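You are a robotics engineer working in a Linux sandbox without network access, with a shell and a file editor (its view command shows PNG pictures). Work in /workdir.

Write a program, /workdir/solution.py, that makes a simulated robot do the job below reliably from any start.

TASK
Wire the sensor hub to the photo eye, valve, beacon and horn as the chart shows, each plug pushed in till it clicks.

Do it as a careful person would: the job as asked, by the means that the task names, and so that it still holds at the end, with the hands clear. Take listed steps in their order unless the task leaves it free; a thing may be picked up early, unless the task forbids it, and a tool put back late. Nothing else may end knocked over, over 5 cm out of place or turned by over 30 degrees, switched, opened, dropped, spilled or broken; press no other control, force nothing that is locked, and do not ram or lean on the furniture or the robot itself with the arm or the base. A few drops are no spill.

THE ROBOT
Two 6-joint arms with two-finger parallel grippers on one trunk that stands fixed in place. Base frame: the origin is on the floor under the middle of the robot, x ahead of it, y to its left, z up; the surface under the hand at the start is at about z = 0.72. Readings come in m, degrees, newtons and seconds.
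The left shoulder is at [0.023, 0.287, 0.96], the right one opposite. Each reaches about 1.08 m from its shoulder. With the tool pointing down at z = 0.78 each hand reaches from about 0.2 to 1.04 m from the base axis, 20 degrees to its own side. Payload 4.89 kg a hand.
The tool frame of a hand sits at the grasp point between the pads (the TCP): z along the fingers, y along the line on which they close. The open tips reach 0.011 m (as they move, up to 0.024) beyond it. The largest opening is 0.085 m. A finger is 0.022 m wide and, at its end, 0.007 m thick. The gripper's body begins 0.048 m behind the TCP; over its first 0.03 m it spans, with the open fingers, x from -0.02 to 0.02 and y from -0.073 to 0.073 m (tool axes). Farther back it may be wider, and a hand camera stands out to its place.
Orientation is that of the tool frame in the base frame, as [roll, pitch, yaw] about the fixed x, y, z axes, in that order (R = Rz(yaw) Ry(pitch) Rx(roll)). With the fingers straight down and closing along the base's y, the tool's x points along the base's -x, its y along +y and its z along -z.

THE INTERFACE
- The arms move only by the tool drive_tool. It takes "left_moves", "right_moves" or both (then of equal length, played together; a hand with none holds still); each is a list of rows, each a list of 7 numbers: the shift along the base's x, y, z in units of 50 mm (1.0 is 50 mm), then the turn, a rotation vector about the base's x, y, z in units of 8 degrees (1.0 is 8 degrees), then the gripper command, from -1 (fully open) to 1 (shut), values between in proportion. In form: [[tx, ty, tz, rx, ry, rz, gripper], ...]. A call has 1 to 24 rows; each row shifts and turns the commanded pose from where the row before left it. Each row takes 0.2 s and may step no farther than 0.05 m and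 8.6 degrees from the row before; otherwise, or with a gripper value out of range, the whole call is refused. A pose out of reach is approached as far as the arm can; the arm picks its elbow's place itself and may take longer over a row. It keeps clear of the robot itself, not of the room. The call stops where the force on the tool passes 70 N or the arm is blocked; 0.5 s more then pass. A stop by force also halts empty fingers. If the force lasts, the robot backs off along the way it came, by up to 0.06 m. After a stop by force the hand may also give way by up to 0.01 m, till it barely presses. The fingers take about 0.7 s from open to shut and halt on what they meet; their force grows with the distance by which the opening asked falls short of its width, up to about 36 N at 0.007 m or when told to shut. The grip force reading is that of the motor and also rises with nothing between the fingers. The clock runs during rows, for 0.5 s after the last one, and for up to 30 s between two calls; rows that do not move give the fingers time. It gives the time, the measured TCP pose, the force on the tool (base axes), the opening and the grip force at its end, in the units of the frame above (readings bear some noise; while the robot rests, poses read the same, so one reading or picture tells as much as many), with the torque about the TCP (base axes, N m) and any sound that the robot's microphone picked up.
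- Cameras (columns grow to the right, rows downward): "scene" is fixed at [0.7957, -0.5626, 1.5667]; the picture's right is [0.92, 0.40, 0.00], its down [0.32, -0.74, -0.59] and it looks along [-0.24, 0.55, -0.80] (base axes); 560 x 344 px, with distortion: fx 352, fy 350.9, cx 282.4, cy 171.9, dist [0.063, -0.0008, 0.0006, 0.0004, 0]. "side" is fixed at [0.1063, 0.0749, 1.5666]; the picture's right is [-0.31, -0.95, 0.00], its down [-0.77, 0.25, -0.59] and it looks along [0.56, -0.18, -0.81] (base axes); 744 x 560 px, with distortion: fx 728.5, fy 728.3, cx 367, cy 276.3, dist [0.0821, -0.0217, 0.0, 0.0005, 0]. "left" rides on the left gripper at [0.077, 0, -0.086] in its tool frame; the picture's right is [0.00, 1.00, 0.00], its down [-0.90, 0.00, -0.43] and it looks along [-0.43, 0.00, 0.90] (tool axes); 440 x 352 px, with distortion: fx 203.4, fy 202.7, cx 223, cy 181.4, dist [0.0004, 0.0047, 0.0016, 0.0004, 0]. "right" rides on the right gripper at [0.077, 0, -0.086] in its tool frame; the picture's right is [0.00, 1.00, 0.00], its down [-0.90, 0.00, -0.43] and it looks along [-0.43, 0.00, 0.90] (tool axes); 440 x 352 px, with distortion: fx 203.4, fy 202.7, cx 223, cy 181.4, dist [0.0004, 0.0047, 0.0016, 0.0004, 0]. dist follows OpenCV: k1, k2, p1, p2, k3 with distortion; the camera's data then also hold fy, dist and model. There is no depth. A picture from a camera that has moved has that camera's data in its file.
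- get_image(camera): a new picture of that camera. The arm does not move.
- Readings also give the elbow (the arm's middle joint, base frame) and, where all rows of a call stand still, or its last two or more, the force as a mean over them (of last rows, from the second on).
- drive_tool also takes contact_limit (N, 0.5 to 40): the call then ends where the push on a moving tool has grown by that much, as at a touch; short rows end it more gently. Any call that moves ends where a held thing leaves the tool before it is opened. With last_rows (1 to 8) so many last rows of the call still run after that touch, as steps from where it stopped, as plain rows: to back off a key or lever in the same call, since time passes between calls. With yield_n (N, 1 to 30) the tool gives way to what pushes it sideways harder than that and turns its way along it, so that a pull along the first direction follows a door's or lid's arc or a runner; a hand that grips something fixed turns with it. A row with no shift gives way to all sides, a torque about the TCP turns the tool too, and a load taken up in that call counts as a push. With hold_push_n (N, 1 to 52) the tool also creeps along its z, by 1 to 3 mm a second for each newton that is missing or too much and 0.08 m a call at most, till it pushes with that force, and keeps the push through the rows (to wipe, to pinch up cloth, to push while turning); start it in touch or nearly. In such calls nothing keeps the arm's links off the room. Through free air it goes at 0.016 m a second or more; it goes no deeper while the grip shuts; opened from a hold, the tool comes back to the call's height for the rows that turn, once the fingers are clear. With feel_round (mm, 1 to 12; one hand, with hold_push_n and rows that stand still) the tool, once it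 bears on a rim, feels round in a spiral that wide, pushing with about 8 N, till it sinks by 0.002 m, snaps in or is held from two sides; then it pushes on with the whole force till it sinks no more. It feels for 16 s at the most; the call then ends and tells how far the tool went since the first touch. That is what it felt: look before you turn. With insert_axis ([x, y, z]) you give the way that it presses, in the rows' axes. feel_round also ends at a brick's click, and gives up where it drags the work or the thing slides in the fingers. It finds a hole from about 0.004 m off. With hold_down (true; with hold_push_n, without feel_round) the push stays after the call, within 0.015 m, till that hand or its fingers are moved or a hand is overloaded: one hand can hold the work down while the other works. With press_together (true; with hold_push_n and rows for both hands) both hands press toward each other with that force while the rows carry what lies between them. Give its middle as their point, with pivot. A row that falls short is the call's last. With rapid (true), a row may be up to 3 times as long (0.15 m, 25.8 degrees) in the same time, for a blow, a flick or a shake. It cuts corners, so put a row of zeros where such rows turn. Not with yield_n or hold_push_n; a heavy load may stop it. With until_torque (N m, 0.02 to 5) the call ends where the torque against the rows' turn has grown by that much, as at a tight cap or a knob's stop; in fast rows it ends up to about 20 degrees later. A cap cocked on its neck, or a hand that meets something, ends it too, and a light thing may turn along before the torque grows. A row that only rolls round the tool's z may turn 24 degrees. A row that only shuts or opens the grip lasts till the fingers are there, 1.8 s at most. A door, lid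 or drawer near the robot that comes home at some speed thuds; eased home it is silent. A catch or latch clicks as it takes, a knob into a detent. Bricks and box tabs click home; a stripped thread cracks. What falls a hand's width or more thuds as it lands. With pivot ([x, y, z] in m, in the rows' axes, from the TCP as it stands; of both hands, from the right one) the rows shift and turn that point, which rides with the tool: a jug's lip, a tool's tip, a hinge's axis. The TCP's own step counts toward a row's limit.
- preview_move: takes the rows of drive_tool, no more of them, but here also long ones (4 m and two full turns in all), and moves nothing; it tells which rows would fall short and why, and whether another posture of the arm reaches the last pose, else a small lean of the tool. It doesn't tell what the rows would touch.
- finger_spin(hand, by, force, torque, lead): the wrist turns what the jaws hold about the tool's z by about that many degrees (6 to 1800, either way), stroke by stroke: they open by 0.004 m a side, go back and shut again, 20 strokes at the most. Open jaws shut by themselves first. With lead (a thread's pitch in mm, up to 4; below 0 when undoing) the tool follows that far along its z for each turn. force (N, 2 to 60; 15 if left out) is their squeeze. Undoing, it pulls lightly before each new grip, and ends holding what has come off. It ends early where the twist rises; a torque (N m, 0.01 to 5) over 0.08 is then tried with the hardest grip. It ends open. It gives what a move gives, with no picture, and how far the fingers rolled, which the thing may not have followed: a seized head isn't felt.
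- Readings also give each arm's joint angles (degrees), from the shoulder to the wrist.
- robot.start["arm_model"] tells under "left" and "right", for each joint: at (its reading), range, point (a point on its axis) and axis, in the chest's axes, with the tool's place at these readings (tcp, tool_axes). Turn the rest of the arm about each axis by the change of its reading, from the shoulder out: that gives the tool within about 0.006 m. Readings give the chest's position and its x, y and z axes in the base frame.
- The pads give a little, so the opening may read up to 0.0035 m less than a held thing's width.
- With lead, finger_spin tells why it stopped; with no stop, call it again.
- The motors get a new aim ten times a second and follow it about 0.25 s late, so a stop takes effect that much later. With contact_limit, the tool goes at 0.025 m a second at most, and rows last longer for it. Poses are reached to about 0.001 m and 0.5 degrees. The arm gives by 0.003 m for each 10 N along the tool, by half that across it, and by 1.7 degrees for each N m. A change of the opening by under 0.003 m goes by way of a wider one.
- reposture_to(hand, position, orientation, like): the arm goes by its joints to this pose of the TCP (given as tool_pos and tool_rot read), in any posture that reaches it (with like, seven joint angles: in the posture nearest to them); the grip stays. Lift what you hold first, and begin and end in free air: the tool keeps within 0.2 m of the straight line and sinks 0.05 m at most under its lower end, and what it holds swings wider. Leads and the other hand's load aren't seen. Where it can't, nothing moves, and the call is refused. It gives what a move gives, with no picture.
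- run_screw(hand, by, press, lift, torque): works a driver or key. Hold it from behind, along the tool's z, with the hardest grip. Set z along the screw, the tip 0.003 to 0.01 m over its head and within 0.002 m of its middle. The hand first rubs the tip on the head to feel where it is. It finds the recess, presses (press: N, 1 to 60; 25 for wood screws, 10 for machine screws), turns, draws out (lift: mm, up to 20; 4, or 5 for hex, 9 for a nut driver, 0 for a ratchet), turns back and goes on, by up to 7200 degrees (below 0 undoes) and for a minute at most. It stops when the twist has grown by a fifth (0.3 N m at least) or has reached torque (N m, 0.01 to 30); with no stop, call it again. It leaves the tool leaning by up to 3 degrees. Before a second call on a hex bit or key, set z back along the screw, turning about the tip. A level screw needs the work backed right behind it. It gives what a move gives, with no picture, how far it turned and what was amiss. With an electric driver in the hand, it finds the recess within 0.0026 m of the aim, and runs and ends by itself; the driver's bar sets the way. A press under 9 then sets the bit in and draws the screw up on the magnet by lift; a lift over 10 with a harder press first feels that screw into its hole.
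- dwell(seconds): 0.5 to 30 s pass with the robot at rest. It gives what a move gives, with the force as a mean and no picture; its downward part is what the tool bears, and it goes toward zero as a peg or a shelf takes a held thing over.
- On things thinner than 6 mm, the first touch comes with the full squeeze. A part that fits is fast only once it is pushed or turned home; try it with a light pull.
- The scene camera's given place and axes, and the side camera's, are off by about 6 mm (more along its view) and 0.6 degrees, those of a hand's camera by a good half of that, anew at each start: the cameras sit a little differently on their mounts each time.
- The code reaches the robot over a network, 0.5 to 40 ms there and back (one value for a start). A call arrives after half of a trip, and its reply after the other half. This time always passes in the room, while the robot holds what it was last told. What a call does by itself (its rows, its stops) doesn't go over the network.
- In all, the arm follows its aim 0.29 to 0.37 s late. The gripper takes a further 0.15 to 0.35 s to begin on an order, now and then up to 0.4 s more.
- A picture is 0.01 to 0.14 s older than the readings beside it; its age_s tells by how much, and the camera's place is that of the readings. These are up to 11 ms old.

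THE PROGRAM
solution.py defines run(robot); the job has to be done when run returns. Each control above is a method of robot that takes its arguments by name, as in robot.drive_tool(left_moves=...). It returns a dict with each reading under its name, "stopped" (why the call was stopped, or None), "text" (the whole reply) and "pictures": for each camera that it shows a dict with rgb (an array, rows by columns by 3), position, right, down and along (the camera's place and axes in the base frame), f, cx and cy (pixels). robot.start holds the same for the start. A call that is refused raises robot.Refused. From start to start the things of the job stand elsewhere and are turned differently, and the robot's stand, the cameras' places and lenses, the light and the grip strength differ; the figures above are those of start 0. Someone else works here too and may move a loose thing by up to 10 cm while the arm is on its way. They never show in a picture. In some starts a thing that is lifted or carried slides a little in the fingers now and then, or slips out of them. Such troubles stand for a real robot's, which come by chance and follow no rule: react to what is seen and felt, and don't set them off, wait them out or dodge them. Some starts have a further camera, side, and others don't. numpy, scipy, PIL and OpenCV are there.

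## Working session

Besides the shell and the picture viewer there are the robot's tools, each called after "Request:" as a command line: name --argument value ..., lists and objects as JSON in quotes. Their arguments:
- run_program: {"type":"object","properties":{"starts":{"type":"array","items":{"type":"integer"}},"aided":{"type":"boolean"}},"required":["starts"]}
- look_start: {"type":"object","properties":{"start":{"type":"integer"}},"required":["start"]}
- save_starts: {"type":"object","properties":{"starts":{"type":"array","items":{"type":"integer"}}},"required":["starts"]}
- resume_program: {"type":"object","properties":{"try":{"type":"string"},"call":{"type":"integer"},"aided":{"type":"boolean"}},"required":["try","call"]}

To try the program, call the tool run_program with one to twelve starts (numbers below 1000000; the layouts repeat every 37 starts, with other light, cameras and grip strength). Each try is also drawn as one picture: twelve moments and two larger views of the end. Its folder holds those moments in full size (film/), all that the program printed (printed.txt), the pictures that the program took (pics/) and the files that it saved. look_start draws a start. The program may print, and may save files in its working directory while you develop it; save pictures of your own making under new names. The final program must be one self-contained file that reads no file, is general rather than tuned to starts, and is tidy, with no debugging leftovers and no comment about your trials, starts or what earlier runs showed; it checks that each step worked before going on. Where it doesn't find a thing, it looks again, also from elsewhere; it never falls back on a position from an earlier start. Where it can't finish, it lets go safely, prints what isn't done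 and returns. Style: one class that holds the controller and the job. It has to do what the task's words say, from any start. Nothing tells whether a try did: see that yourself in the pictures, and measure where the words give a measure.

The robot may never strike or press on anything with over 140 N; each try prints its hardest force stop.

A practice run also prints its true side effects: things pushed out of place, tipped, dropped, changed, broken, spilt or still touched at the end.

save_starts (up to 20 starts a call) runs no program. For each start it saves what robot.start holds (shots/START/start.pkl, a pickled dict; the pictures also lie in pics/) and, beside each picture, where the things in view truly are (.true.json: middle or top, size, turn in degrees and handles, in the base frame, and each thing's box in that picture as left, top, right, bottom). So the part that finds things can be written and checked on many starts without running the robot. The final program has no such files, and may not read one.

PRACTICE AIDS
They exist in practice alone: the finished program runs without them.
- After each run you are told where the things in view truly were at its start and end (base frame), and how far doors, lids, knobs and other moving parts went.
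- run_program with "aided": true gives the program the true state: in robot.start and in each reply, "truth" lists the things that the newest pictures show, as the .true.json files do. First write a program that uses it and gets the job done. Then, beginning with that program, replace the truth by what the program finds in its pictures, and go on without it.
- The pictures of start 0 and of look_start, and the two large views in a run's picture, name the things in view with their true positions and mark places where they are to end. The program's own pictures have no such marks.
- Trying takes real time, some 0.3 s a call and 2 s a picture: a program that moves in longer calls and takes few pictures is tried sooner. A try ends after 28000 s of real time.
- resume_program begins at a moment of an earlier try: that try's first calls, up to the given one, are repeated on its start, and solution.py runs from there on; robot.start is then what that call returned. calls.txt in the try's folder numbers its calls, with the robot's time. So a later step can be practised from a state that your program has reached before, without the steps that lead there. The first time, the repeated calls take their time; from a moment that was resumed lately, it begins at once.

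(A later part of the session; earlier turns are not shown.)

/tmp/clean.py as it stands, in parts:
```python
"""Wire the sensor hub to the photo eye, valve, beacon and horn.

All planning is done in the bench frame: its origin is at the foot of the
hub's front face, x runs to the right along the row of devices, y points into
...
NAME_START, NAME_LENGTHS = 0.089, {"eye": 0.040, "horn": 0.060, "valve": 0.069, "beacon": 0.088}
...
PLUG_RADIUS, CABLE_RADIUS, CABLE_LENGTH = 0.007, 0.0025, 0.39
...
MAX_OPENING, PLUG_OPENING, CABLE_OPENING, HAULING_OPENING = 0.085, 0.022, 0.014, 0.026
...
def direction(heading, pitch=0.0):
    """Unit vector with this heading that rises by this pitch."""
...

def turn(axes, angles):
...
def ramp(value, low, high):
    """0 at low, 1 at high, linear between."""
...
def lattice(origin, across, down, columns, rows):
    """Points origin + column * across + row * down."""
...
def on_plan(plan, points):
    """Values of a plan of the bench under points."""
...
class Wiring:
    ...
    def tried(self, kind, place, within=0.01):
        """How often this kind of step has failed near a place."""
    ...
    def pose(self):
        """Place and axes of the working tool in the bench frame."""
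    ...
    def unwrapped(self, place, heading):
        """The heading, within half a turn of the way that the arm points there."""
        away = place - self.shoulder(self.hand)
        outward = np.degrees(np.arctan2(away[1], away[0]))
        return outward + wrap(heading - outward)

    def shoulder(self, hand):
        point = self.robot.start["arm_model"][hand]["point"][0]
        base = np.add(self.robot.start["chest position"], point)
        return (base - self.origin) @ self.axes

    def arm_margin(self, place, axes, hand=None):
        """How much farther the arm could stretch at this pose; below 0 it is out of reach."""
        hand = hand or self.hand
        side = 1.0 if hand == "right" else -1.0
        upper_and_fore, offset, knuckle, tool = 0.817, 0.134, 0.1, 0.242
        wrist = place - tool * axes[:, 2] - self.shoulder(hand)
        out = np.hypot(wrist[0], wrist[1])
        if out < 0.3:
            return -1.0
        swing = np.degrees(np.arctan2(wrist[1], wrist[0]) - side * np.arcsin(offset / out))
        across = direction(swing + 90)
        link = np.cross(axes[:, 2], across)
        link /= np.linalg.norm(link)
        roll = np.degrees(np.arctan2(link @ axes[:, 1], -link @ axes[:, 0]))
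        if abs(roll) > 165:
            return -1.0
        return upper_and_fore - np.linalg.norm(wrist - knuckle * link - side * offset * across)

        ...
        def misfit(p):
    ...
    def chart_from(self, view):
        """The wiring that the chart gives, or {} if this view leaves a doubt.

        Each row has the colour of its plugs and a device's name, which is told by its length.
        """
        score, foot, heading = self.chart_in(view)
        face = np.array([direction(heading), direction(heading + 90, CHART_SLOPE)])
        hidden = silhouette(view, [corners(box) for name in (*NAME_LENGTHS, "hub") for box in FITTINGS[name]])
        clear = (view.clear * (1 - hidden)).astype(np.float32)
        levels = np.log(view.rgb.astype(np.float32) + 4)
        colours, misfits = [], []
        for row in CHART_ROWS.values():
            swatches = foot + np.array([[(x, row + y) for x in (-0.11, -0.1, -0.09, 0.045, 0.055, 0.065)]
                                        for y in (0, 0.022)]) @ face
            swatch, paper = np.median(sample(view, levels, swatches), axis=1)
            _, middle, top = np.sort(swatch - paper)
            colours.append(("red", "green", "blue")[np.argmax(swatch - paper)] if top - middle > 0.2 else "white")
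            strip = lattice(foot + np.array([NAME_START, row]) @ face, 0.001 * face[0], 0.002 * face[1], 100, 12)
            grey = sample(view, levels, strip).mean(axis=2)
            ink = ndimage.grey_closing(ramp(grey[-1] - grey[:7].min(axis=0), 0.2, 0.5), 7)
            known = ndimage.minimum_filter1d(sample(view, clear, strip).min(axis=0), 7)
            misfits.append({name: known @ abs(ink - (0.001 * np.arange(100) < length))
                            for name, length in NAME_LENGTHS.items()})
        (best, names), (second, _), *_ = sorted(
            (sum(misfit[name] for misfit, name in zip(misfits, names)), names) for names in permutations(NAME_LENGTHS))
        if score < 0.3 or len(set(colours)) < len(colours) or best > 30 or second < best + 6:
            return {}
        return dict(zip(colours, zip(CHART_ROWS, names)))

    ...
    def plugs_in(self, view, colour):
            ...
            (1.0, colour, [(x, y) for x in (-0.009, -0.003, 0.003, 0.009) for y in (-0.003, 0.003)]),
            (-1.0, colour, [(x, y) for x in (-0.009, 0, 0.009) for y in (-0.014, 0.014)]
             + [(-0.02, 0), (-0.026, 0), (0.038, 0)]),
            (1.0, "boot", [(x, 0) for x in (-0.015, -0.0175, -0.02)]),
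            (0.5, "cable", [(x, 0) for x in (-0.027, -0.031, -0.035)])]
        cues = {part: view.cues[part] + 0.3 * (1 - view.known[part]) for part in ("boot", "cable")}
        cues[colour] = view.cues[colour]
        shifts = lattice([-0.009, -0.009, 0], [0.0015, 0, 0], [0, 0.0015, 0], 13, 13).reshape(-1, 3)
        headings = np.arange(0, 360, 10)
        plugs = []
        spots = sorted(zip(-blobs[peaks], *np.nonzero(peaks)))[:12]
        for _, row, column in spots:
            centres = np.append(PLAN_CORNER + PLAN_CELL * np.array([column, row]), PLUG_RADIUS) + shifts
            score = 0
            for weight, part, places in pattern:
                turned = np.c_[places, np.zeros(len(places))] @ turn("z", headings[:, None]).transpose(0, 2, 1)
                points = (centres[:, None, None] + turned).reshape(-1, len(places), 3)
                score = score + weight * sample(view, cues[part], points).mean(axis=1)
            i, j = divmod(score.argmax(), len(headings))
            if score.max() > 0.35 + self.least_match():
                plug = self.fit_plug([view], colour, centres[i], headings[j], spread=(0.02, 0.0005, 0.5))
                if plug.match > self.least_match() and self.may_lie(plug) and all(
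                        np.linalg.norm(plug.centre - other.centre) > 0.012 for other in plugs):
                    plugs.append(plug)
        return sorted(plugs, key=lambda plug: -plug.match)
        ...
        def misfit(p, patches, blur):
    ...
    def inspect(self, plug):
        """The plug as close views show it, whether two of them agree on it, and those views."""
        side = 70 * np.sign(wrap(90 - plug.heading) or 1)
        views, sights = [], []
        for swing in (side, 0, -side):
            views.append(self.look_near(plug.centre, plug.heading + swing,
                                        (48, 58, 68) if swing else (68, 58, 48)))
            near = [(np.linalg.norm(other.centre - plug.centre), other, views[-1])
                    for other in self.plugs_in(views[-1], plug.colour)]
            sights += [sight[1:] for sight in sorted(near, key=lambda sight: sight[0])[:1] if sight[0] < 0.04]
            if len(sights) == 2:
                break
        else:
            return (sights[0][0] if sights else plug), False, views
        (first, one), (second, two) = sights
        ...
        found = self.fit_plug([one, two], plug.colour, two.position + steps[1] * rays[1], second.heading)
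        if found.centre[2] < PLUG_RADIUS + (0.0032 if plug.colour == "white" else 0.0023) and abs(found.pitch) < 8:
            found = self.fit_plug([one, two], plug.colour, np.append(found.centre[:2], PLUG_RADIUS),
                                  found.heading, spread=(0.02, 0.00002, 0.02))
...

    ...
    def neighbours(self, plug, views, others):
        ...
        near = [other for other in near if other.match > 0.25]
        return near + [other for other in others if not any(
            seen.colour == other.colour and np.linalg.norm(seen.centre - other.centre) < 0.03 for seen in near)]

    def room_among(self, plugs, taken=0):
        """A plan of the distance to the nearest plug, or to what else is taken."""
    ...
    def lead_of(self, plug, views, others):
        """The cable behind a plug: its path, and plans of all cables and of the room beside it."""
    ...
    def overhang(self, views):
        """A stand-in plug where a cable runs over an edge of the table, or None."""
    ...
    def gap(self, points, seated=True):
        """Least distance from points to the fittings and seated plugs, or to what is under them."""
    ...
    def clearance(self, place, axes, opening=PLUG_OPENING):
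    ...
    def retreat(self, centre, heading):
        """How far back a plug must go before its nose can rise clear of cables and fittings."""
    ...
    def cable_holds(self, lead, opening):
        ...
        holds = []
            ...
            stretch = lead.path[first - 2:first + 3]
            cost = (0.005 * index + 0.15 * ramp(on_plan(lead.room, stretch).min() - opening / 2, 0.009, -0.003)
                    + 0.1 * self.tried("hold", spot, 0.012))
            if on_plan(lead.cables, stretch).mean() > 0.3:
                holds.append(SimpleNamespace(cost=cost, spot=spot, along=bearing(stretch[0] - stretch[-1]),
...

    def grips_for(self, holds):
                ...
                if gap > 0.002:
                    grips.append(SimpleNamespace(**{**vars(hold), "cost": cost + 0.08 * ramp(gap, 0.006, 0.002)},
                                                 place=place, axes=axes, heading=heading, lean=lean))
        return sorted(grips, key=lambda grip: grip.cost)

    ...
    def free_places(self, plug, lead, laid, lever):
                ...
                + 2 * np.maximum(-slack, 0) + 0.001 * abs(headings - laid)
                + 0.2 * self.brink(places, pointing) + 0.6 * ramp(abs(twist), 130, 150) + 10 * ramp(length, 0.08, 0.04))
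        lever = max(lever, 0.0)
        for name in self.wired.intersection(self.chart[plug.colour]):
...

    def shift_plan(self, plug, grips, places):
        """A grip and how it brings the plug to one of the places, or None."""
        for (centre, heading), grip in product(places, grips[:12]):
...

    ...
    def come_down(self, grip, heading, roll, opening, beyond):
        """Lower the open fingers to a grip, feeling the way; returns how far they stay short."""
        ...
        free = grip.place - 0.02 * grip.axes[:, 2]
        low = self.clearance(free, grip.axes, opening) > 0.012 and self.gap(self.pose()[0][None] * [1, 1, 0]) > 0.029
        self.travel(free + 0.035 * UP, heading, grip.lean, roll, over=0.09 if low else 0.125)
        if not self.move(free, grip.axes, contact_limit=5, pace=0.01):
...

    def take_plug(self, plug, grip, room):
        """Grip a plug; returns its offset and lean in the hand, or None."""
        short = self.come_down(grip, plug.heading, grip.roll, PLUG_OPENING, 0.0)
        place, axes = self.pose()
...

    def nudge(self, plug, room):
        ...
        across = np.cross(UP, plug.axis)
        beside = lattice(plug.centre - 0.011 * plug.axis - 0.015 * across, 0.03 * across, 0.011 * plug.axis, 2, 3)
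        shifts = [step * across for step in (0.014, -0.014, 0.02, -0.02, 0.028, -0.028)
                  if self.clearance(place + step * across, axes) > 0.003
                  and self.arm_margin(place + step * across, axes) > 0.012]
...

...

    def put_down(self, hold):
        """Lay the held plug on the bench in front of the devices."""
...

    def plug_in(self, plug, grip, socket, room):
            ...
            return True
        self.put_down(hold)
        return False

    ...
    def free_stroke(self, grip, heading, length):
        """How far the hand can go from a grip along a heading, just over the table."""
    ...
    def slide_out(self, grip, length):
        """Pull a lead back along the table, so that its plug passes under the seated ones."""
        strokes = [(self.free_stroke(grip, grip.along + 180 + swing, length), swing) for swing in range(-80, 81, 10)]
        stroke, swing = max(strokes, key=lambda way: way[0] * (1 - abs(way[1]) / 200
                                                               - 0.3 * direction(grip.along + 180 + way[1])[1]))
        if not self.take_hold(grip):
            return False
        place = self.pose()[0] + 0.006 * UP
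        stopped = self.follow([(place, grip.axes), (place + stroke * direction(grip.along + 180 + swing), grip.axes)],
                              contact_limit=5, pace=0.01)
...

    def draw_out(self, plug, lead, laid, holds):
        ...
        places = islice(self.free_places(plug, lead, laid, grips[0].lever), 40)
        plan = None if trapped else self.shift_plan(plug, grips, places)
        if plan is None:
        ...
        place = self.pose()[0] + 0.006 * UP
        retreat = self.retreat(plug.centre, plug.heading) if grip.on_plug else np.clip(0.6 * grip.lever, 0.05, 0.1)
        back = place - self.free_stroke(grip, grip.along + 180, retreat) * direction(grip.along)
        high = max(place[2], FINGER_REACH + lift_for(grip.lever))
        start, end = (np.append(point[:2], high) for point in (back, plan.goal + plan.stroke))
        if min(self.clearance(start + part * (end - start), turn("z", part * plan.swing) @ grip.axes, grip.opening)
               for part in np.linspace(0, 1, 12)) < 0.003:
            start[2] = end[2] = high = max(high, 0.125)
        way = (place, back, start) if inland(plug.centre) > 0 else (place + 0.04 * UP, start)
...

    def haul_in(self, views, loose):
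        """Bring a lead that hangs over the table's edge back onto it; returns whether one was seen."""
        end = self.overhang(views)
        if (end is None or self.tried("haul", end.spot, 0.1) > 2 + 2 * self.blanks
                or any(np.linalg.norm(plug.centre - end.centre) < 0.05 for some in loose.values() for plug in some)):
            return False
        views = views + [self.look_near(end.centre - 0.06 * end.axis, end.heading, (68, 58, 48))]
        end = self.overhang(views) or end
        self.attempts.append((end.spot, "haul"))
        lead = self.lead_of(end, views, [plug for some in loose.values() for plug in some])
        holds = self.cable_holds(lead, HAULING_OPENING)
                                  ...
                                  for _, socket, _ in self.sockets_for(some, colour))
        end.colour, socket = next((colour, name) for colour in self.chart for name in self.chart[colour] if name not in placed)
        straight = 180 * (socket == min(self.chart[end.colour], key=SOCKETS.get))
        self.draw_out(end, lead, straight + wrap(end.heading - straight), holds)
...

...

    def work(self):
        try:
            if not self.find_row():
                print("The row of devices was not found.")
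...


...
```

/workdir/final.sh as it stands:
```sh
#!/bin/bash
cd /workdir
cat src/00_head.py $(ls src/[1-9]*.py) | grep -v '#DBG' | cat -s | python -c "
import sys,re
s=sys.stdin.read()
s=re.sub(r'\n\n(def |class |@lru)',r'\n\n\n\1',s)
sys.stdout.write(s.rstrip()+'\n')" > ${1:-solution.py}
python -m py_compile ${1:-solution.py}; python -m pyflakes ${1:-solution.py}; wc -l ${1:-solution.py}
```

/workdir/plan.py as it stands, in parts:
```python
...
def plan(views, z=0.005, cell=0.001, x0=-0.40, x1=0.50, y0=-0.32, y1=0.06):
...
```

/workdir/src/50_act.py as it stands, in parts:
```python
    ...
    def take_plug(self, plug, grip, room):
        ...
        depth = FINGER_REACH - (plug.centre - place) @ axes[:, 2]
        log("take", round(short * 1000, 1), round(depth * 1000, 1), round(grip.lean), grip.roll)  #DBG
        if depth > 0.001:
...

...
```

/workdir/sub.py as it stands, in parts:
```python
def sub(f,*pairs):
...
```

```bash
cd /workdir && cp -r src src_021 && python - <<'E'
from sub import sub
sub('00_head.py',
('''"""Wire the sensor hub to the photo eye, valve, beacon and horn.

''','''"""Wire the sensor hub to the photo eye, valve, beacon and horn as the chart shows.

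The right hand's camera measures the sockets and reads the chart. Then, plug by
plug, the hand looks over the bench, takes a plug by its body and pushes it into
its socket till it clicks. A plug that can't be taken where it lies is first
drawn into the open. A last look checks that every plug is still home.

'''))
sub('10_motion.py',
('''    def arm_margin(self, place, axes, hand=None):
        """How much farther the arm could stretch at this pose; below 0 it is out of reach."""
        hand = hand or self.hand
        side = 1.0 if hand == "right" else -1.0
''','''    def arm_margin(self, place, axes):
        """How much farther the right arm could stretch at this pose; below 0 it is out of reach."""
'''),
('tool * axes[:, 2] - self.shoulder(hand)','tool * axes[:, 2] - self.shoulder()'),
('- side * np.arcsin(','- np.arcsin('),('- side * offset * across','- offset * across'),
('''    def shoulder(self, hand):
        point = self.robot.start["arm_model"][hand]["point"][0]''','''    def shoulder(self):
        point = self.robot.start["arm_model"][self.hand]["point"][0]'''))
import glob
for f in glob.glob('src/[1-9]*.py'):
    s=open(f).read(); open(f,'w').write(s.replace('self.shoulder(self.hand)','self.shoulder()'))
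sub('25_chart.py',
('''            _, middle, top = np.sort(swatch - paper)
            colours.append(("red", "green", "blue")[np.argmax(swatch - paper)] if top - middle > 0.2 else "white")
            strip = lattice(foot + np.array([NAME_START, row]) @ face, 0.001 * face[0], 0.002 * face[1], 100, 12)
''','''            _, (middle, _), (top, colour) = sorted(zip(swatch - paper, ("red", "green", "blue")))
            colours.append(colour if top - middle > 0.2 else "white")
            start = foot + np.array([NAME_START, row]) @ face
            strip = lattice(start, 0.001 * face[0], 0.002 * face[1], 100, 12)
'''),
('''            (sum(misfit[name] for misfit, name in zip(misfits, names)), names) for names in permutations(NAME_LENGTHS))
''','''            (sum(misfit[name] for misfit, name in zip(misfits, names)), names)
            for names in permutations(NAME_LENGTHS))
'''))
sub('30_plugs.py',
('''        headings = np.arange(0, 360, 10)
''','''        headings = np.arange(0, 360, 10)
        turns = turn("z", headings[:, None]).transpose(0, 2, 1)
'''),
('''@ turn("z", headings[:, None]).transpose(0, 2, 1)
                points''','''@ turns
                points'''))
sub('35_seek.py',
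('''        if found.centre[2] < PLUG_RADIUS + (0.0032 if plug.colour == "white" else 0.0023) and abs(found.pitch) < 8:
''','''        height_doubt = 0.0032 if plug.colour == "white" else 0.0023
        if found.centre[2] < PLUG_RADIUS + height_doubt and abs(found.pitch) < 8:
'''),
('''        return near + [other for other in others if not any(
            seen.colour == other.colour and np.linalg.norm(seen.centre - other.centre) < 0.03 for seen in near)]
''','''        return near + [other for other in others
                       if all(seen.colour != other.colour or np.linalg.norm(seen.centre - other.centre) > 0.03
                              for seen in near)]
'''))
sub('40_plan.py',
('''            cost = (0.005 * index + 0.15 * ramp(on_plan(lead.room, stretch).min() - opening / 2, 0.009, -0.003)
                    + 0.1 * self.tried("hold", spot, 0.012))
''','''            cost = (0.005 * index + 0.1 * self.tried("hold", spot, 0.012)
                    + 0.15 * ramp(on_plan(lead.room, stretch).min() - opening / 2, 0.009, -0.003))
'''),
('''                    grips.append(SimpleNamespace(**{**vars(hold), "cost": cost + 0.08 * ramp(gap, 0.006, 0.002)},
                                                 place=place, axes=axes, heading=heading, lean=lean))
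''','''                    grip = SimpleNamespace(**vars(hold), place=place, axes=axes, heading=heading, lean=lean)
                    grip.cost = cost + 0.08 * ramp(gap, 0.006, 0.002)
                    grips.append(grip)
'''),
('''+ 0.6 * ramp(abs(twist), 130, 150) + 10 * ramp''','''+ 0.6 * ramp(abs(twist), 130, 150)
                + 10 * ramp'''),
('def shift_plan(self, plug, grips, places):\n        """A grip and how it brings the plug','def shift_plan(self, grips, places):\n        """A grip and how it brings its plug'))
sub('50_act.py',
('self.shift_plan(plug, grips, places)','self.shift_plan(grips, places)'),
('''        low = self.clearance(free, grip.axes, opening) > 0.012 and self.gap(self.pose()[0][None] * [1, 1, 0]) > 0.029
''','''        below = self.pose()[0] * [1, 1, 0]
        low = self.clearance(free, grip.axes, opening) > 0.012 and self.gap(below[None]) > 0.029
'''),
('short = self.come_down(grip, plug.heading, grip.roll, PLUG_OPENING, 0.0)','self.come_down(grip, plug.heading, grip.roll, PLUG_OPENING, 0.0)'),
('round(short * 1000, 1), round(depth','round((grip.place - place) @ grip.axes[:, 2] * 1000, 1), round(depth'),
('''        beside = lattice(plug.centre - 0.011 * plug.axis - 0.015 * across, 0.03 * across, 0.011 * plug.axis, 2, 3)
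''','''        beside = lattice(plug.centre - 0.011 * plug.axis - 0.015 * across,
                         0.03 * across, 0.011 * plug.axis, 2, 3)
'''),
('def put_down(self, hold):','def put_down(self):'),('self.put_down(hold)','self.put_down()'),
('''        strokes = [(self.free_stroke(grip, grip.along + 180 + swing, length), swing) for swing in range(-80, 81, 10)]
        stroke, swing = max(strokes, key=lambda way: way[0] * (1 - abs(way[1]) / 200
                                                               - 0.3 * direction(grip.along + 180 + way[1])[1]))
''','''        back = grip.along + 180
        strokes = {swing: self.free_stroke(grip, back + swing, length) for swing in range(-80, 81, 10)}
        swing = max(strokes, key=lambda swing: strokes[swing] * (1 - abs(swing) / 200
                                                                 - 0.3 * direction(back + swing)[1]))
        stroke = strokes[swing]
'''),
('direction(grip.along + 180 + swing), grip.axes)],','direction(back + swing), grip.axes)],'),
('''        retreat = self.retreat(plug.centre, plug.heading) if grip.on_plug else np.clip(0.6 * grip.lever, 0.05, 0.1)
''','''        retreat = (self.retreat(plug.centre, plug.heading) if grip.on_plug
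                   else np.clip(0.6 * grip.lever, 0.05, 0.1))
'''),
('''        if min(self.clearance(start + part * (end - start), turn("z", part * plan.swing) @ grip.axes, grip.opening)
               for part in np.linspace(0, 1, 12)) < 0.003:
''','''        poses = [(start + part * (end - start), turn("z", part * plan.swing) @ grip.axes)
                 for part in np.linspace(0, 1, 12)]
        if min(self.clearance(*pose, grip.opening) for pose in poses) < 0.003:
'''),
('''        end = self.overhang(views)
        if (end is None or self.tried("haul", end.spot, 0.1) > 2 + 2 * self.blanks
                or any(np.linalg.norm(plug.centre - end.centre) < 0.05 for some in loose.values() for plug in some)):
''','''        end = self.overhang(views)
        others = [plug for some in loose.values() for plug in some]
        if (end is None or self.tried("haul", end.spot, 0.1) > 2 + 2 * self.blanks
                or any(np.linalg.norm(plug.centre - end.centre) < 0.05 for plug in others)):
'''),
('self.lead_of(end, views, [plug for some in loose.values() for plug in some])','self.lead_of(end, views, others)'),
('''next((colour, name) for colour in self.chart for name in self.chart[colour] if name not in placed)
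''','''next((colour, name) for colour, names in self.chart.items()
                                  for name in names if name not in placed)
'''))
sub('60_job.py',('''    def work(self):
''','''    def work(self):
        """Do the whole job, leave the hands clear and say what came of it."""
'''))
E
./final.sh /tmp/clean.py 2>/dev/null; python lint.py /tmp/clean.py | grep -v "{'self'}"; sed -i '/pyflakes/s/python -m pyflakes [^;]*;//' final.sh; grep -n "shoulder(\|arm_margin(.*hand" *.py | grep -v solution; ./build.sh; python t_chart5.py
```

```text
1519 /tmp/clean.py
unused top set()
undefined set()
no doc __init__
no doc misfit
unread fields set()
1583 solution.py
95 0 0 2.6251609325408936
```

Request:
run_program --starts '[1481,1482,1483,1485,1486,1487,1489,1490,1491,1493,1495,1496]'

```text
start 1481: the program ran to its end; ended at 466 s after 229 calls; force stops 0; side effects: none; picture: runs/022_start1481/film.png
truly, at the start (base frame, m): lead with red plugs middle [0.782, -0.01, 0.723]; red plug middle [0.638, 0.163, 0.727], turned -138.0 degrees; red plug middle [0.933, -0.176, 0.727], turned -134.0 degrees; lead with green plugs middle [0.762, -0.079, 0.723]; green plug middle [0.916, -0.242, 0.727], turned 54.0 degrees; green plug middle [0.607, 0.084, 0.727], turned -126.0 degrees; lead with white plugs middle [0.839, 0.035, 0.723]; white plug middle [0.668, 0.18, 0.727], turned 42.0 degrees; white plug middle [1.01, -0.111, 0.727], turned -143.0 degrees; lead with blue plugs middle [0.684, 0.059, 0.723]; blue plug middle [0.822, -0.118, 0.727], turned 67.0 degrees; blue plug middle [0.544, 0.235, 0.727], turned -1.0 degrees; wiring chart middle [0.955, 0.36, 0.853], turned -52.0 degrees
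truly, at the end (base frame, m): lead with red plugs middle [0.768, -0.005, 0.735]; red plug middle [0.767, 0.149, 0.75], turned 162.0 degrees; red plug middle [0.925, -0.009, 0.75], turned 136.0 degrees; lead with green plugs middle [0.643, 0.122, 0.735]; green plug middle [0.797, 0.119, 0.75], turned 135.0 degrees; green plug middle [0.635, 0.281, 0.75], turned -49.0 degrees; lead with white plugs middle [0.837, -0.07, 0.734]; white plug middle [0.826, 0.089, 0.75], turned 138.0 degrees; white plug middle [0.988, -0.072, 0.75], turned -48.0 degrees; lead with blue plugs middle [0.704, 0.06, 0.733]; blue plug middle [0.856, 0.06, 0.75], turned 140.0 degrees; blue plug middle [0.698, 0.217, 0.749], turned -142.0 degrees; wiring chart middle [0.955, 0.36, 0.853], turned -52.0 degrees
All eight plugs clicked home.
setbacks {'port 1': 1, 'horn': 0.25} clock 465.7 views 66

start 1482: the program ran to its end; ended at 476 s after 232 calls; force stops 0; side effects: none; picture: runs/022_start1482/film.png
truly, at the start (base frame, m): lead with red plugs middle [0.794, 0.058, 0.723]; red plug middle [0.631, 0.213, 0.727], turned -124.0 degrees; red plug middle [0.956, -0.097, 0.727], turned -137.0 degrees; lead with green plugs middle [0.603, -0.026, 0.723]; green plug middle [0.756, -0.19, 0.727], turned 54.0 degrees; green plug middle [0.448, 0.137, 0.727], turned -127.0 degrees; lead with white plugs middle [0.752, -0.044, 0.723]; white plug middle [0.616, 0.135, 0.727], turned 32.0 degrees; white plug middle [0.887, -0.224, 0.727], turned 174.0 degrees; lead with blue plugs middle [0.645, 0.0, 0.723]; blue plug middle [0.797, -0.165, 0.727], turned 44.0 degrees; blue plug middle [0.491, 0.164, 0.727], turned 42.0 degrees; wiring chart middle [0.931, 0.294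, 0.853], turned -28.0 degrees
truly, at the end (base frame, m): lead with red plugs middle [0.731, -0.039, 0.734]; red plug middle [0.732, 0.114, 0.75], turned -51.0 degrees; red plug middle [0.889, -0.044, 0.75], turned 137.0 degrees; lead with green plugs middle [0.607, 0.086, 0.735]; green plug middle [0.761, 0.084, 0.75], turned -45.0 degrees; green plug middle [0.599, 0.246, 0.75], turned -57.0 degrees; lead with white plugs middle [0.793, -0.098, 0.734]; white plug middle [0.791, 0.054, 0.75], turned -45.0 degrees; white plug middle [0.953, -0.108, 0.75], turned 135.0 degrees; lead with blue plugs middle [0.667, 0.026, 0.735]; blue plug middle [0.821, 0.025, 0.75], turned -46.0 degrees; blue plug middle [0.663, 0.182, 0.75], turned -53.0 degrees; wiring chart middle [0.931, 0.294, 0.853], turned -28.0 degrees
All eight plugs clicked home.
setbacks {'port 1': 0.25, 'beacon': 0.25} clock 475.8 views 66

start 1483: the program ran to its end; ended at 524 s after 251 calls; force stops 0; side effects: none; picture: runs/022_start1483/film.png
truly, at the start (base frame, m): lead with red plugs middle [0.734, 0.081, 0.723]; red plug middle [0.511, 0.103, 0.727], turned -84.0 degrees; red plug middle [0.958, 0.058, 0.727], turned -100.0 degrees; lead with green plugs middle [0.664, -0.057, 0.723]; green plug middle [0.889, -0.061, 0.727], turned 99.0 degrees; green plug middle [0.439, -0.054, 0.727], turned -80.0 degrees; lead with white plugs middle [0.623, 0.142, 0.723]; white plug middle [0.399, 0.136, 0.727], turned 87.0 degrees; white plug middle [0.848, 0.147, 0.727], turned -139.0 degrees; lead with blue plugs middle [0.569, -0.007, 0.723]; blue plug middle [0.793, 0.008, 0.727], turned 95.0 degrees; blue plug middle [0.344, -0.024, 0.727], turned 93.0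 degrees; wiring chart middle [0.585, 0.417, 0.853], turned 13.0 degrees
truly, at the end (base frame, m): lead with red plugs middle [0.694, 0.039, 0.734]; red plug middle [0.587, 0.148, 0.75], turned -20.0 degrees; red plug middle [0.81, 0.148, 0.75], turned -5.0 degrees; lead with green plugs middle [0.518, 0.04, 0.735]; green plug middle [0.629, 0.148, 0.75], turned 1.0 degrees; green plug middle [0.4, 0.148, 0.75], turned -133.0 degrees; lead with white plugs middle [0.784, 0.041, 0.736]; white plug middle [0.671, 0.148, 0.75], turned -1.0 degrees; white plug middle [0.9, 0.147, 0.75], turned -180.0 degrees; lead with blue plugs middle [0.604, 0.04, 0.735]; blue plug middle [0.713, 0.148, 0.75], turned 1.0 degrees; blue plug middle [0.49, 0.148, 0.75], turned -5.0 degrees
All eight plugs clicked home.
setbacks {'port 3': 0.25, 'beacon': 0.25, 'horn': 0.25} clock 524.2 views 70

start 1485: the program ran to its end; ended at 560 s after 281 calls; force stops 1, the hardest at 70 N; side effects: none; picture: runs/022_start1485/film.png
truly, at the start (base frame, m): lead with red plugs middle [0.718, 0.081, 0.723]; red plug middle [0.556, 0.236, 0.727], turned -123.0 degrees; red plug middle [0.881, -0.075, 0.727], turned -137.0 degrees; lead with green plugs middle [0.739, -0.081, 0.724]; green plug middle [0.917, -0.216, 0.727], turned 55.0 degrees; green plug middle [0.556, 0.048, 0.728], turned 71.0 degrees; lead with white plugs middle [0.774, -0.006, 0.723]; white plug middle [0.607, 0.144, 0.727], turned 43.0 degrees; white plug middle [0.94, -0.158, 0.727], turned -170.0 degrees; lead with blue plugs middle [0.645, -0.046, 0.723]; blue plug middle [0.775, -0.229, 0.727], turned 36.0 degrees; blue plug middle [0.515, 0.138, 0.727], turned 35.0 degrees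; wiring chart middle [0.955, 0.181, 0.853], turned -47.0 degrees; clamp plate middle [0.948, -0.382, 0.726], turned -45.0 degrees
truly, at the end (base frame, m): lead with red plugs middle [0.731, -0.039, 0.733]; red plug middle [0.732, 0.114, 0.75], turned 146.0 degrees; red plug middle [0.889, -0.044, 0.749], turned -60.0 degrees; lead with green plugs middle [0.621, 0.079, 0.736]; green plug middle [0.761, 0.084, 0.75], turned -43.0 degrees; green plug middle [0.6, 0.245, 0.75], turned 140.0 degrees; lead with white plugs middle [0.784, -0.054, 0.743]; white plug middle [0.791, 0.054, 0.749], turned -49.0 degrees; white plug middle [0.953, -0.107, 0.75], turned 134.0 degrees; lead with blue plugs middle [0.656, 0.052, 0.738]; blue plug middle [0.821, 0.025, 0.75], turned -47.0 degrees; blue plug middle [0.663, 0.182, 0.75], turned 145.0 degrees; wiring chart middle [0.955, 0.181, 0.853], turned -47.0 degrees
All eight plugs clicked home.
setbacks {'port 2': 3, 'beacon': 0.25} clock 560.4 views 79

start 1486: the program ran to its end; ended at 538 s after 263 calls; force stops 0; side effects: none; picture: runs/022_start1486/film.png
truly, at the start (base frame, m): lead with red plugs middle [0.722, 0.075, 0.723]; red plug middle [0.563, 0.234, 0.727], turned -125.0 degrees; red plug middle [0.88, -0.084, 0.727], turned -139.0 degrees; lead with green plugs middle [0.703, -0.075, 0.724]; green plug middle [0.883, -0.208, 0.727], turned 51.0 degrees; green plug middle [0.518, 0.054, 0.728], turned 69.0 degrees; lead with white plugs middle [0.719, 0.036, 0.723]; white plug middle [0.561, 0.195, 0.727], turned 40.0 degrees; white plug middle [0.878, -0.124, 0.727], turned -173.0 degrees; lead with blue plugs middle [0.638, -0.062, 0.723]; blue plug middle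 [0.783, -0.233, 0.727], turned 60.0 degrees; blue plug middle [0.491, 0.108, 0.727], turned 6.0 degrees; clamp plate middle [0.948, -0.382, 0.726], turned -45.0 degrees; wiring chart middle [1.018, 0.182, 0.853], turned -46.0 degrees
truly, at the end (base frame, m): lead with red plugs middle [0.73, -0.038, 0.733]; red plug middle [0.732, 0.114, 0.75], turned -61.0 degrees; red plug middle [0.889, -0.044, 0.75], turned -164.0 degrees; lead with green plugs middle [0.607, 0.086, 0.735]; green plug middle [0.761, 0.084, 0.75], turned -48.0 degrees; green plug middle [0.599, 0.246, 0.75], turned 142.0 degrees; lead with white plugs middle [0.794, -0.1, 0.735]; white plug middle [0.791, 0.054, 0.75], turned -46.0 degrees; white plug middle [0.953, -0.108, 0.75], turned 136.0 degrees; lead with blue plugs middle [0.667, 0.026, 0.736]; blue plug middle [0.821, 0.025, 0.75], turned -34.0 degrees; blue plug middle [0.663, 0.182, 0.75], turned 149.0 degrees
All eight plugs clicked home.
setbacks {'port 2': 1.25, 'beacon': 0.5} clock 537.8 views 74

start 1487: the program ran to its end; ended at 496 s after 232 calls; force stops 0; side effects: none; picture: runs/022_start1487/film.png
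truly, at the start (base frame, m): lead with red plugs middle [0.79, 0.005, 0.725]; red plug middle [0.661, 0.189, 0.727], turned -146.0 degrees; red plug middle [0.927, -0.174, 0.727], turned -138.0 degrees; lead with green plugs middle [0.648, -0.112, 0.723]; green plug middle [0.8, -0.277, 0.727], turned 54.0 degrees; green plug middle [0.494, 0.052, 0.727], turned -127.0 degrees; lead with white plugs middle [0.728, 0.09, 0.723]; white plug middle [0.562, 0.239, 0.727], turned 37.0 degrees; white plug middle [0.895, -0.061, 0.727], turned -153.0 degrees; lead with blue plugs middle [0.641, 0.025, 0.723]; blue plug middle [0.801, -0.132, 0.727], turned 46.0 degrees; blue plug middle [0.48, 0.183, 0.727], turned 45.0 degrees; wiring chart middle [1.036, 0.228, 0.853], turned -54.0 degrees; clamp plate middle [0.948, -0.382, 0.726], turned -45.0 degrees
truly, at the end (base frame, m): lead with red plugs middle [0.73, -0.037, 0.733]; red plug middle [0.732, 0.114, 0.75], turned 145.0 degrees; red plug middle [0.889, -0.044, 0.75], turned 152.0 degrees; lead with green plugs middle [0.607, 0.086, 0.735]; green plug middle [0.761, 0.084, 0.75], turned -55.0 degrees; green plug middle [0.599, 0.246, 0.75], turned -48.0 degrees; lead with white plugs middle [0.795, -0.1, 0.735]; white plug middle [0.791, 0.054, 0.75], turned -46.0 degrees; white plug middle [0.953, -0.108, 0.75], turned 134.0 degrees; lead with blue plugs middle [0.667, 0.026, 0.735]; blue plug middle [0.821, 0.025, 0.75], turned -46.0 degrees; blue plug middle [0.663, 0.182, 0.75], turned 136.0 degrees
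All eight plugs clicked home.
setbacks {'port 1': 0.25, 'horn': 0.25} clock 496.2 views 66

start 1489: the program ran to its end; ended at 500 s after 249 calls; force stops 0; side effects: none; picture: runs/022_start1489/film.png
truly, at the start (base frame, m): lead with red plugs middle [0.698, 0.117, 0.723]; red plug middle [0.476, 0.147, 0.727], turned -81.0 degrees; red plug middle [0.921, 0.086, 0.727], turned -103.0 degrees; lead with green plugs middle [0.673, -0.056, 0.723]; green plug middle [0.898, -0.055, 0.727], turned 101.0 degrees; green plug middle [0.448, -0.058, 0.727], turned -78.0 degrees; lead with white plugs middle [0.601, 0.099, 0.723]; white plug middle [0.379, 0.121, 0.727], turned 91.0 degrees; white plug middle [0.821, 0.058, 0.727], turned -99.0 degrees; lead with blue plugs middle [0.566, 0.053, 0.725]; blue plug middle [0.778, 0.124, 0.727], turned 112.0 degrees; blue plug middle [0.344, 0.029, 0.727], turned 88.0 degrees; wiring chart middle [0.559, 0.406, 0.853], turned -5.0 degrees
truly, at the end (base frame, m): lead with red plugs middle [0.698, 0.038, 0.741]; red plug middle [0.587, 0.148, 0.75], turned -180.0 degrees; red plug middle [0.81, 0.148, 0.75], turned 0.0 degrees; lead with green plugs middle [0.519, 0.04, 0.738]; green plug middle [0.629, 0.148, 0.75], turned 1.0 degrees; green plug middle [0.4, 0.148, 0.75], turned -156.0 degrees; lead with white plugs middle [0.781, 0.042, 0.734]; white plug middle [0.671, 0.148, 0.75], turned -1.0 degrees; white plug middle [0.9, 0.148, 0.75], turned -180.0 degrees; lead with blue plugs middle [0.605, 0.04, 0.735]; blue plug middle [0.713, 0.148, 0.75], turned -180.0 degrees; blue plug middle [0.49, 0.148, 0.75], turned 0.0 degrees; wiring chart middle [0.559, 0.406, 0.853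], turned -5.0 degrees
All eight plugs clicked home.
setbacks {'port 1': 0.25, 'beacon': 1.25} clock 499.5 views 70

start 1490: the program ran to its end; ended at 582 s after 269 calls; force stops 0; side effects: none; picture: runs/022_start1490/film.png
truly, at the start (base frame, m): lead with red plugs middle [0.826, -0.003, 0.723]; red plug middle [0.679, 0.168, 0.727], turned -123.0 degrees; red plug middle [0.971, -0.174, 0.727], turned -165.0 degrees; lead with green plugs middle [0.749, -0.13, 0.723]; green plug middle [0.927, -0.266, 0.727], turned 64.0 degrees; green plug middle [0.569, 0.006, 0.727], turned -117.0 degrees; lead with white plugs middle [0.713, 0.081, 0.723]; white plug middle [0.548, 0.233, 0.727], turned 38.0 degrees; white plug middle [0.874, -0.076, 0.727], turned -175.0 degrees; lead with blue plugs middle [0.645, 0.008, 0.723]; blue plug middle [0.806, -0.148, 0.727], turned 47.0 degrees; blue plug middle [0.483, 0.164, 0.727], turned 45.0 degrees; wiring chart middle [0.873, 0.289, 0.853], turned -37.0 degrees
truly, at the end (base frame, m): lead with red plugs middle [0.731, -0.037, 0.732]; red plug middle [0.732, 0.114, 0.75], turned -58.0 degrees; red plug middle [0.889, -0.044, 0.75], turned 139.0 degrees; lead with green plugs middle [0.606, 0.088, 0.734]; green plug middle [0.761, 0.084, 0.75], turned -52.0 degrees; green plug middle [0.599, 0.246, 0.75], turned 156.0 degrees; lead with white plugs middle [0.794, -0.099, 0.735]; white plug middle [0.791, 0.054, 0.75], turned -48.0 degrees; white plug middle [0.953, -0.107, 0.75], turned 135.0 degrees; lead with blue plugs middle [0.665, 0.035, 0.739]; blue plug middle [0.821, 0.025, 0.75], turned -49.0 degrees; blue plug middle [0.663, 0.182, 0.75], turned -47.0 degrees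; wiring chart middle [0.873, 0.289, 0.853], turned -37.0 degrees
All eight plugs clicked home.
setbacks {'port 1': 0.25, 'port 2': 0.25, 'horn': 0.5} clock 581.8 views 74

start 1491: the program ran to its end; ended at 505 s after 239 calls; force stops 0; side effects: none; picture: runs/022_start1491/film.png
truly, at the start (base frame, m): lead with red plugs middle [0.804, -0.001, 0.723]; red plug middle [0.665, 0.176, 0.727], turned -111.0 degrees; red plug middle [0.938, -0.181, 0.727], turned -150.0 degrees; lead with green plugs middle [0.698, -0.11, 0.723]; green plug middle [0.857, -0.27, 0.727], turned 56.0 degrees; green plug middle [0.539, 0.048, 0.727], turned -125.0 degrees; lead with white plugs middle [0.706, 0.081, 0.723]; white plug middle [0.554, 0.247, 0.727], turned 36.0 degrees; white plug middle [0.853, -0.089, 0.727], turned 76.0 degrees; lead with blue plugs middle [0.668, -0.003, 0.723]; blue plug middle [0.818, -0.17, 0.727], turned 43.0 degrees; blue plug middle [0.516, 0.163, 0.727], turned 41.0 degrees; wiring chart middle [1.039, 0.197, 0.853], turned -34.0 degrees
truly, at the end (base frame, m): lead with red plugs middle [0.731, -0.039, 0.735]; red plug middle [0.732, 0.114, 0.75], turned -62.0 degrees; red plug middle [0.889, -0.044, 0.75], turned 156.0 degrees; lead with green plugs middle [0.606, 0.087, 0.735]; green plug middle [0.761, 0.084, 0.75], turned -44.0 degrees; green plug middle [0.599, 0.246, 0.75], turned 141.0 degrees; lead with white plugs middle [0.793, -0.098, 0.734]; white plug middle [0.791, 0.054, 0.75], turned -47.0 degrees; white plug middle [0.953, -0.107, 0.75], turned 135.0 degrees; lead with blue plugs middle [0.668, 0.025, 0.735]; blue plug middle [0.82, 0.024, 0.751], turned -32.0 degrees; blue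 plug middle [0.663, 0.182, 0.75], turned 140.0 degrees
All eight plugs clicked home.
setbacks {'port 1': 0.25, 'horn': 0.25} clock 504.8 views 66

start 1493: the program ran to its end; ended at 530 s after 250 calls; force stops 0; side effects: none; picture: runs/022_start1493/film.png
truly, at the start (base frame, m): lead with red plugs middle [0.681, -0.053, 0.725]; red plug middle [0.522, 0.107, 0.727], turned 43.0 degrees; red plug middle [0.832, -0.218, 0.727], turned 36.0 degrees; lead with green plugs middle [0.722, -0.158, 0.723]; green plug middle [0.847, -0.344, 0.727], turned -146.0 degrees; green plug middle [0.606, 0.035, 0.727], turned -148.0 degrees; lead with white plugs middle [0.759, -0.067, 0.723]; white plug middle [0.597, 0.088, 0.727], turned 40.0 degrees; white plug middle [0.92, -0.225, 0.727], turned -153.0 degrees; lead with blue plugs middle [0.578, -0.139, 0.723]; blue plug middle [0.728, -0.306, 0.727], turned 43.0 degrees; blue plug middle [0.426, 0.027, 0.727], turned 42.0 degrees; wiring chart middle [0.869, 0.131, 0.853], turned -54.0 degrees
truly, at the end (base frame, m): lead with red plugs middle [0.659, -0.108, 0.734]; red plug middle [0.661, 0.043, 0.75], turned 141.0 degrees; red plug middle [0.819, -0.115, 0.75], turned -45.0 degrees; lead with green plugs middle [0.538, 0.014, 0.735]; green plug middle [0.69, 0.013, 0.751], turned 117.0 degrees; green plug middle [0.529, 0.175, 0.75], turned 165.0 degrees; lead with white plugs middle [0.724, -0.172, 0.737]; white plug middle [0.72, -0.017, 0.751], turned 127.0 degrees; white plug middle [0.882, -0.179, 0.75], turned -38.0 degrees; lead with blue plugs middle [0.595, -0.045, 0.738]; blue plug middle [0.75, -0.046, 0.75], turned -44.0 degrees; blue plug middle [0.592,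 0.112, 0.75], turned -47.0 degrees
All eight plugs clicked home.
setbacks {'port 3': 0.25, 'beacon': 0.5} clock 530.2 views 70

start 1495: the program ran to its end; ended at 440 s after 210 calls; force stops 0; side effects: none; picture: runs/022_start1495/film.png
truly, at the start (base frame, m): lead with red plugs middle [0.737, -0.018, 0.723]; red plug middle [0.605, 0.164, 0.727], turned 30.0 degrees; red plug middle [0.864, -0.203, 0.727], turned -149.0 degrees; lead with green plugs middle [0.568, -0.101, 0.723]; green plug middle [0.71, -0.275, 0.727], turned 50.0 degrees; green plug middle [0.424, 0.073, 0.727], turned -130.0 degrees; lead with white plugs middle [0.697, -0.002, 0.725]; white plug middle [0.518, 0.134, 0.727], turned -127.0 degrees; white plug middle [0.871, -0.143, 0.727], turned -133.0 degrees; lead with blue plugs middle [0.673, 0.031, 0.725]; blue plug middle [0.793, -0.158, 0.727], turned 28.0 degrees; blue plug middle [0.53, 0.204, 0.727], turned 41.0 degrees; wiring chart middle [0.899, 0.206, 0.853], turned -55.0 degrees; clamp plate middle [0.877, -0.382, 0.726], turned -45.0 degrees
truly, at the end (base frame, m): lead with red plugs middle [0.681, -0.048, 0.738]; red plug middle [0.661, 0.114, 0.75], turned 134.0 degrees; red plug middle [0.819, -0.044, 0.75], turned -46.0 degrees; lead with green plugs middle [0.538, 0.085, 0.737]; green plug middle [0.691, 0.084, 0.75], turned -61.0 degrees; green plug middle [0.529, 0.246, 0.75], turned 138.0 degrees; lead with white plugs middle [0.715, -0.079, 0.735]; white plug middle [0.72, 0.054, 0.75], turned 135.0 degrees; white plug middle [0.882, -0.107, 0.75], turned -45.0 degrees; lead with blue plugs middle [0.618, 0.018, 0.734]; blue plug middle [0.75, 0.025, 0.75], turned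 138.0 degrees; blue plug middle [0.593, 0.182, 0.75], turned -45.0 degrees
All eight plugs clicked home.
setbacks {'port 1': 0.25} clock 440.3 views 62

start 1496: the program ran to its end; ended at 695 s after 318 calls; force stops 0; side effects: none; picture: runs/022_start1496/film.png
truly, at the start (base frame, m): lead with red plugs middle [0.802, -0.032, 0.723]; red plug middle [0.608, 0.082, 0.727], turned -64.0 degrees; red plug middle [0.996, -0.146, 0.727], turned 65.0 degrees; lead with green plugs middle [0.615, -0.037, 0.723]; green plug middle [0.767, -0.202, 0.727], turned 53.0 degrees; green plug middle [0.462, 0.128, 0.727], turned -127.0 degrees; lead with white plugs middle [0.732, 0.06, 0.725]; white plug middle [0.58, 0.225, 0.727], turned 42.0 degrees; white plug middle [0.88, -0.109, 0.727], turned 37.0 degrees; lead with blue plugs middle [0.793, 0.006, 0.726]; blue plug middle [0.912, -0.183, 0.727], turned 31.0 degrees; blue plug middle [0.658, 0.185, 0.727], turned 39.0 degrees
truly, at the end (base frame, m): lead with red plugs middle [0.747, -0.052, 0.734]; red plug middle [0.732, 0.114, 0.75], turned -51.0 degrees; red plug middle [0.889, -0.044, 0.75], turned 147.0 degrees; lead with green plugs middle [0.607, 0.087, 0.735]; green plug middle [0.761, 0.084, 0.75], turned -40.0 degrees; green plug middle [0.599, 0.246, 0.75], turned 135.0 degrees; lead with white plugs middle [0.784, -0.066, 0.739]; white plug middle [0.791, 0.055, 0.75], turned -46.0 degrees; white plug middle [0.952, -0.107, 0.751], turned 128.0 degrees; lead with blue plugs middle [0.67, 0.028, 0.733]; blue plug middle [0.821, 0.025, 0.75], turned 136.0 degrees; blue plug middle [0.663, 0.182, 0.75], turned -48.0 degrees
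All eight plugs clicked home.
setbacks {'valve': 0.25, 'port 4': 1.25, 'beacon': 0.5, 'horn': 2} clock 694.6 views 86
```

```bash
cd /workdir; python an.py 022 | grep -E "==|SETBACK|STOP|HEARD|pressed|SLID|lost|felt" | cut -c1-300; grep -B8 -A3 -m1 "passed its limit" runs/022_start1485/log.txt | cut -c1-200
```

```text
== 022_start1481 10 tasks
 v31 red port 1 (-160, -100): h177; depth-1.4; nudge [ -1.4 -28. 0. ]; SETBACK
== 022_start1482 10 tasks
== 022_start1483 11 tasks
== 022_start1485 12 tasks
 v43 green port 2 (115, -166): h8; depth1.9; STOP<1 (right hand): the force on the tool passed its limit  ['stops so far: 1, >; width 0.0031; SETBACK
 v59 green port 2 (118, -163): h11; draw lever0->(80,-210,h-15); shift stopped [ 85.7 -197. 68.8] stopped in row 4 (right han; SETBACK
 v63 green port 2 (97, -186): h351; z12.0 p1; SETBACK
 v69 green port 2 (51, -138): h30; depth2.8; ok; seated horn [-1.6 -3.4  0. ] 84 0.86; pressed horn [ 0.3 -0.9 0.1] 0.0146
== 022_start1486 12 tasks
 v47 green port 2 (116, -185): h359; depth3.0; width 0.0163; SETBACK
== 022_start1487 10 tasks
== 022_start1489 11 tasks
 v47 red beacon (222, -112): h44; depth0.1; nudge [-13.9 14.4 0. ]; SETBACK
== 022_start1490 12 tasks
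== 022_start1491 10 tasks
 v47 blue port 4 (207, -203): h0; depth1.6; pushed [ 0.6 3.6 -0.3]; felt [1.3 8.7 1. ] heard: snap; HOOKED [ 64.2 -11.6 54.5] [ 0.1 -0.3 -0.8]
== 022_start1493 11 tasks
== 022_start1495 9 tasks
== 022_start1496 15 tasks
 v23 white horn (193, -122): h6; depth-1.2; nudge [-3. 27.8 0. ]; SETBACK
 v31 white horn (202, -108): h14; depth-1.2; nudge [-7. 27.1 0. ]; SETBACK
 v47 blue port 4 (220, -116): h12; draw lever43->(160,-170,h-12); hold width 0.0134 [ 177.9 -126.3 31.2]; SETBACK
 v67 white horn (148, -132): h21; z10.2 p1; pushed [ -0.1 -11.3 -1.3]; felt [-0.6 -1.3 4.7] heard: snap
VIEW 45
inspect green [ 114.3 -165.9    7.1] 7.7 -4.8 0.73
  flat [ 114.7 -165.8    7. ] 6.4 -0.0 0.74
survey [('green', [115.0, -166.0], 7, 0.89), ('blue', [212.0, -206.0], -1, 0.82)]
drive 311.4 [ 112.4 -166.4   79.7] [-0.1 -0.2  0.2] 0.022  
drive 313.5 [ 112.5 -166.5   45.6] [ 0.1 -0.1 -0.1] 0.022  
drive 315.7 [ 113.4 -166.    28.9] [ 0.1 -0.1  1.8] 0.022 stopped in row 7 (right hand): the force on the tool changed by as muc 
take 3.6 1.9 3 0
drive 317.2 [ 112.5 -165.7   38.1] [-2.  -0.3  2.3] 0.0031 stopped in row 1 (right hand): the force on the tool passed its limit  ['stops so far: 1, the hardest at 70 N']
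  width 0.0031
drive 318.1 [ 111.9 -164.9   45.8] [ 0.5 -0.4  0.1] 0.0031  ['stops so far: 1, the hardest at 70 N']
drive 319.3 [ 111.9 -165.    45.9] [-0.   0.1  0.7] 0.0222  ['stops so far: 1, the hardest at 70 N']
```

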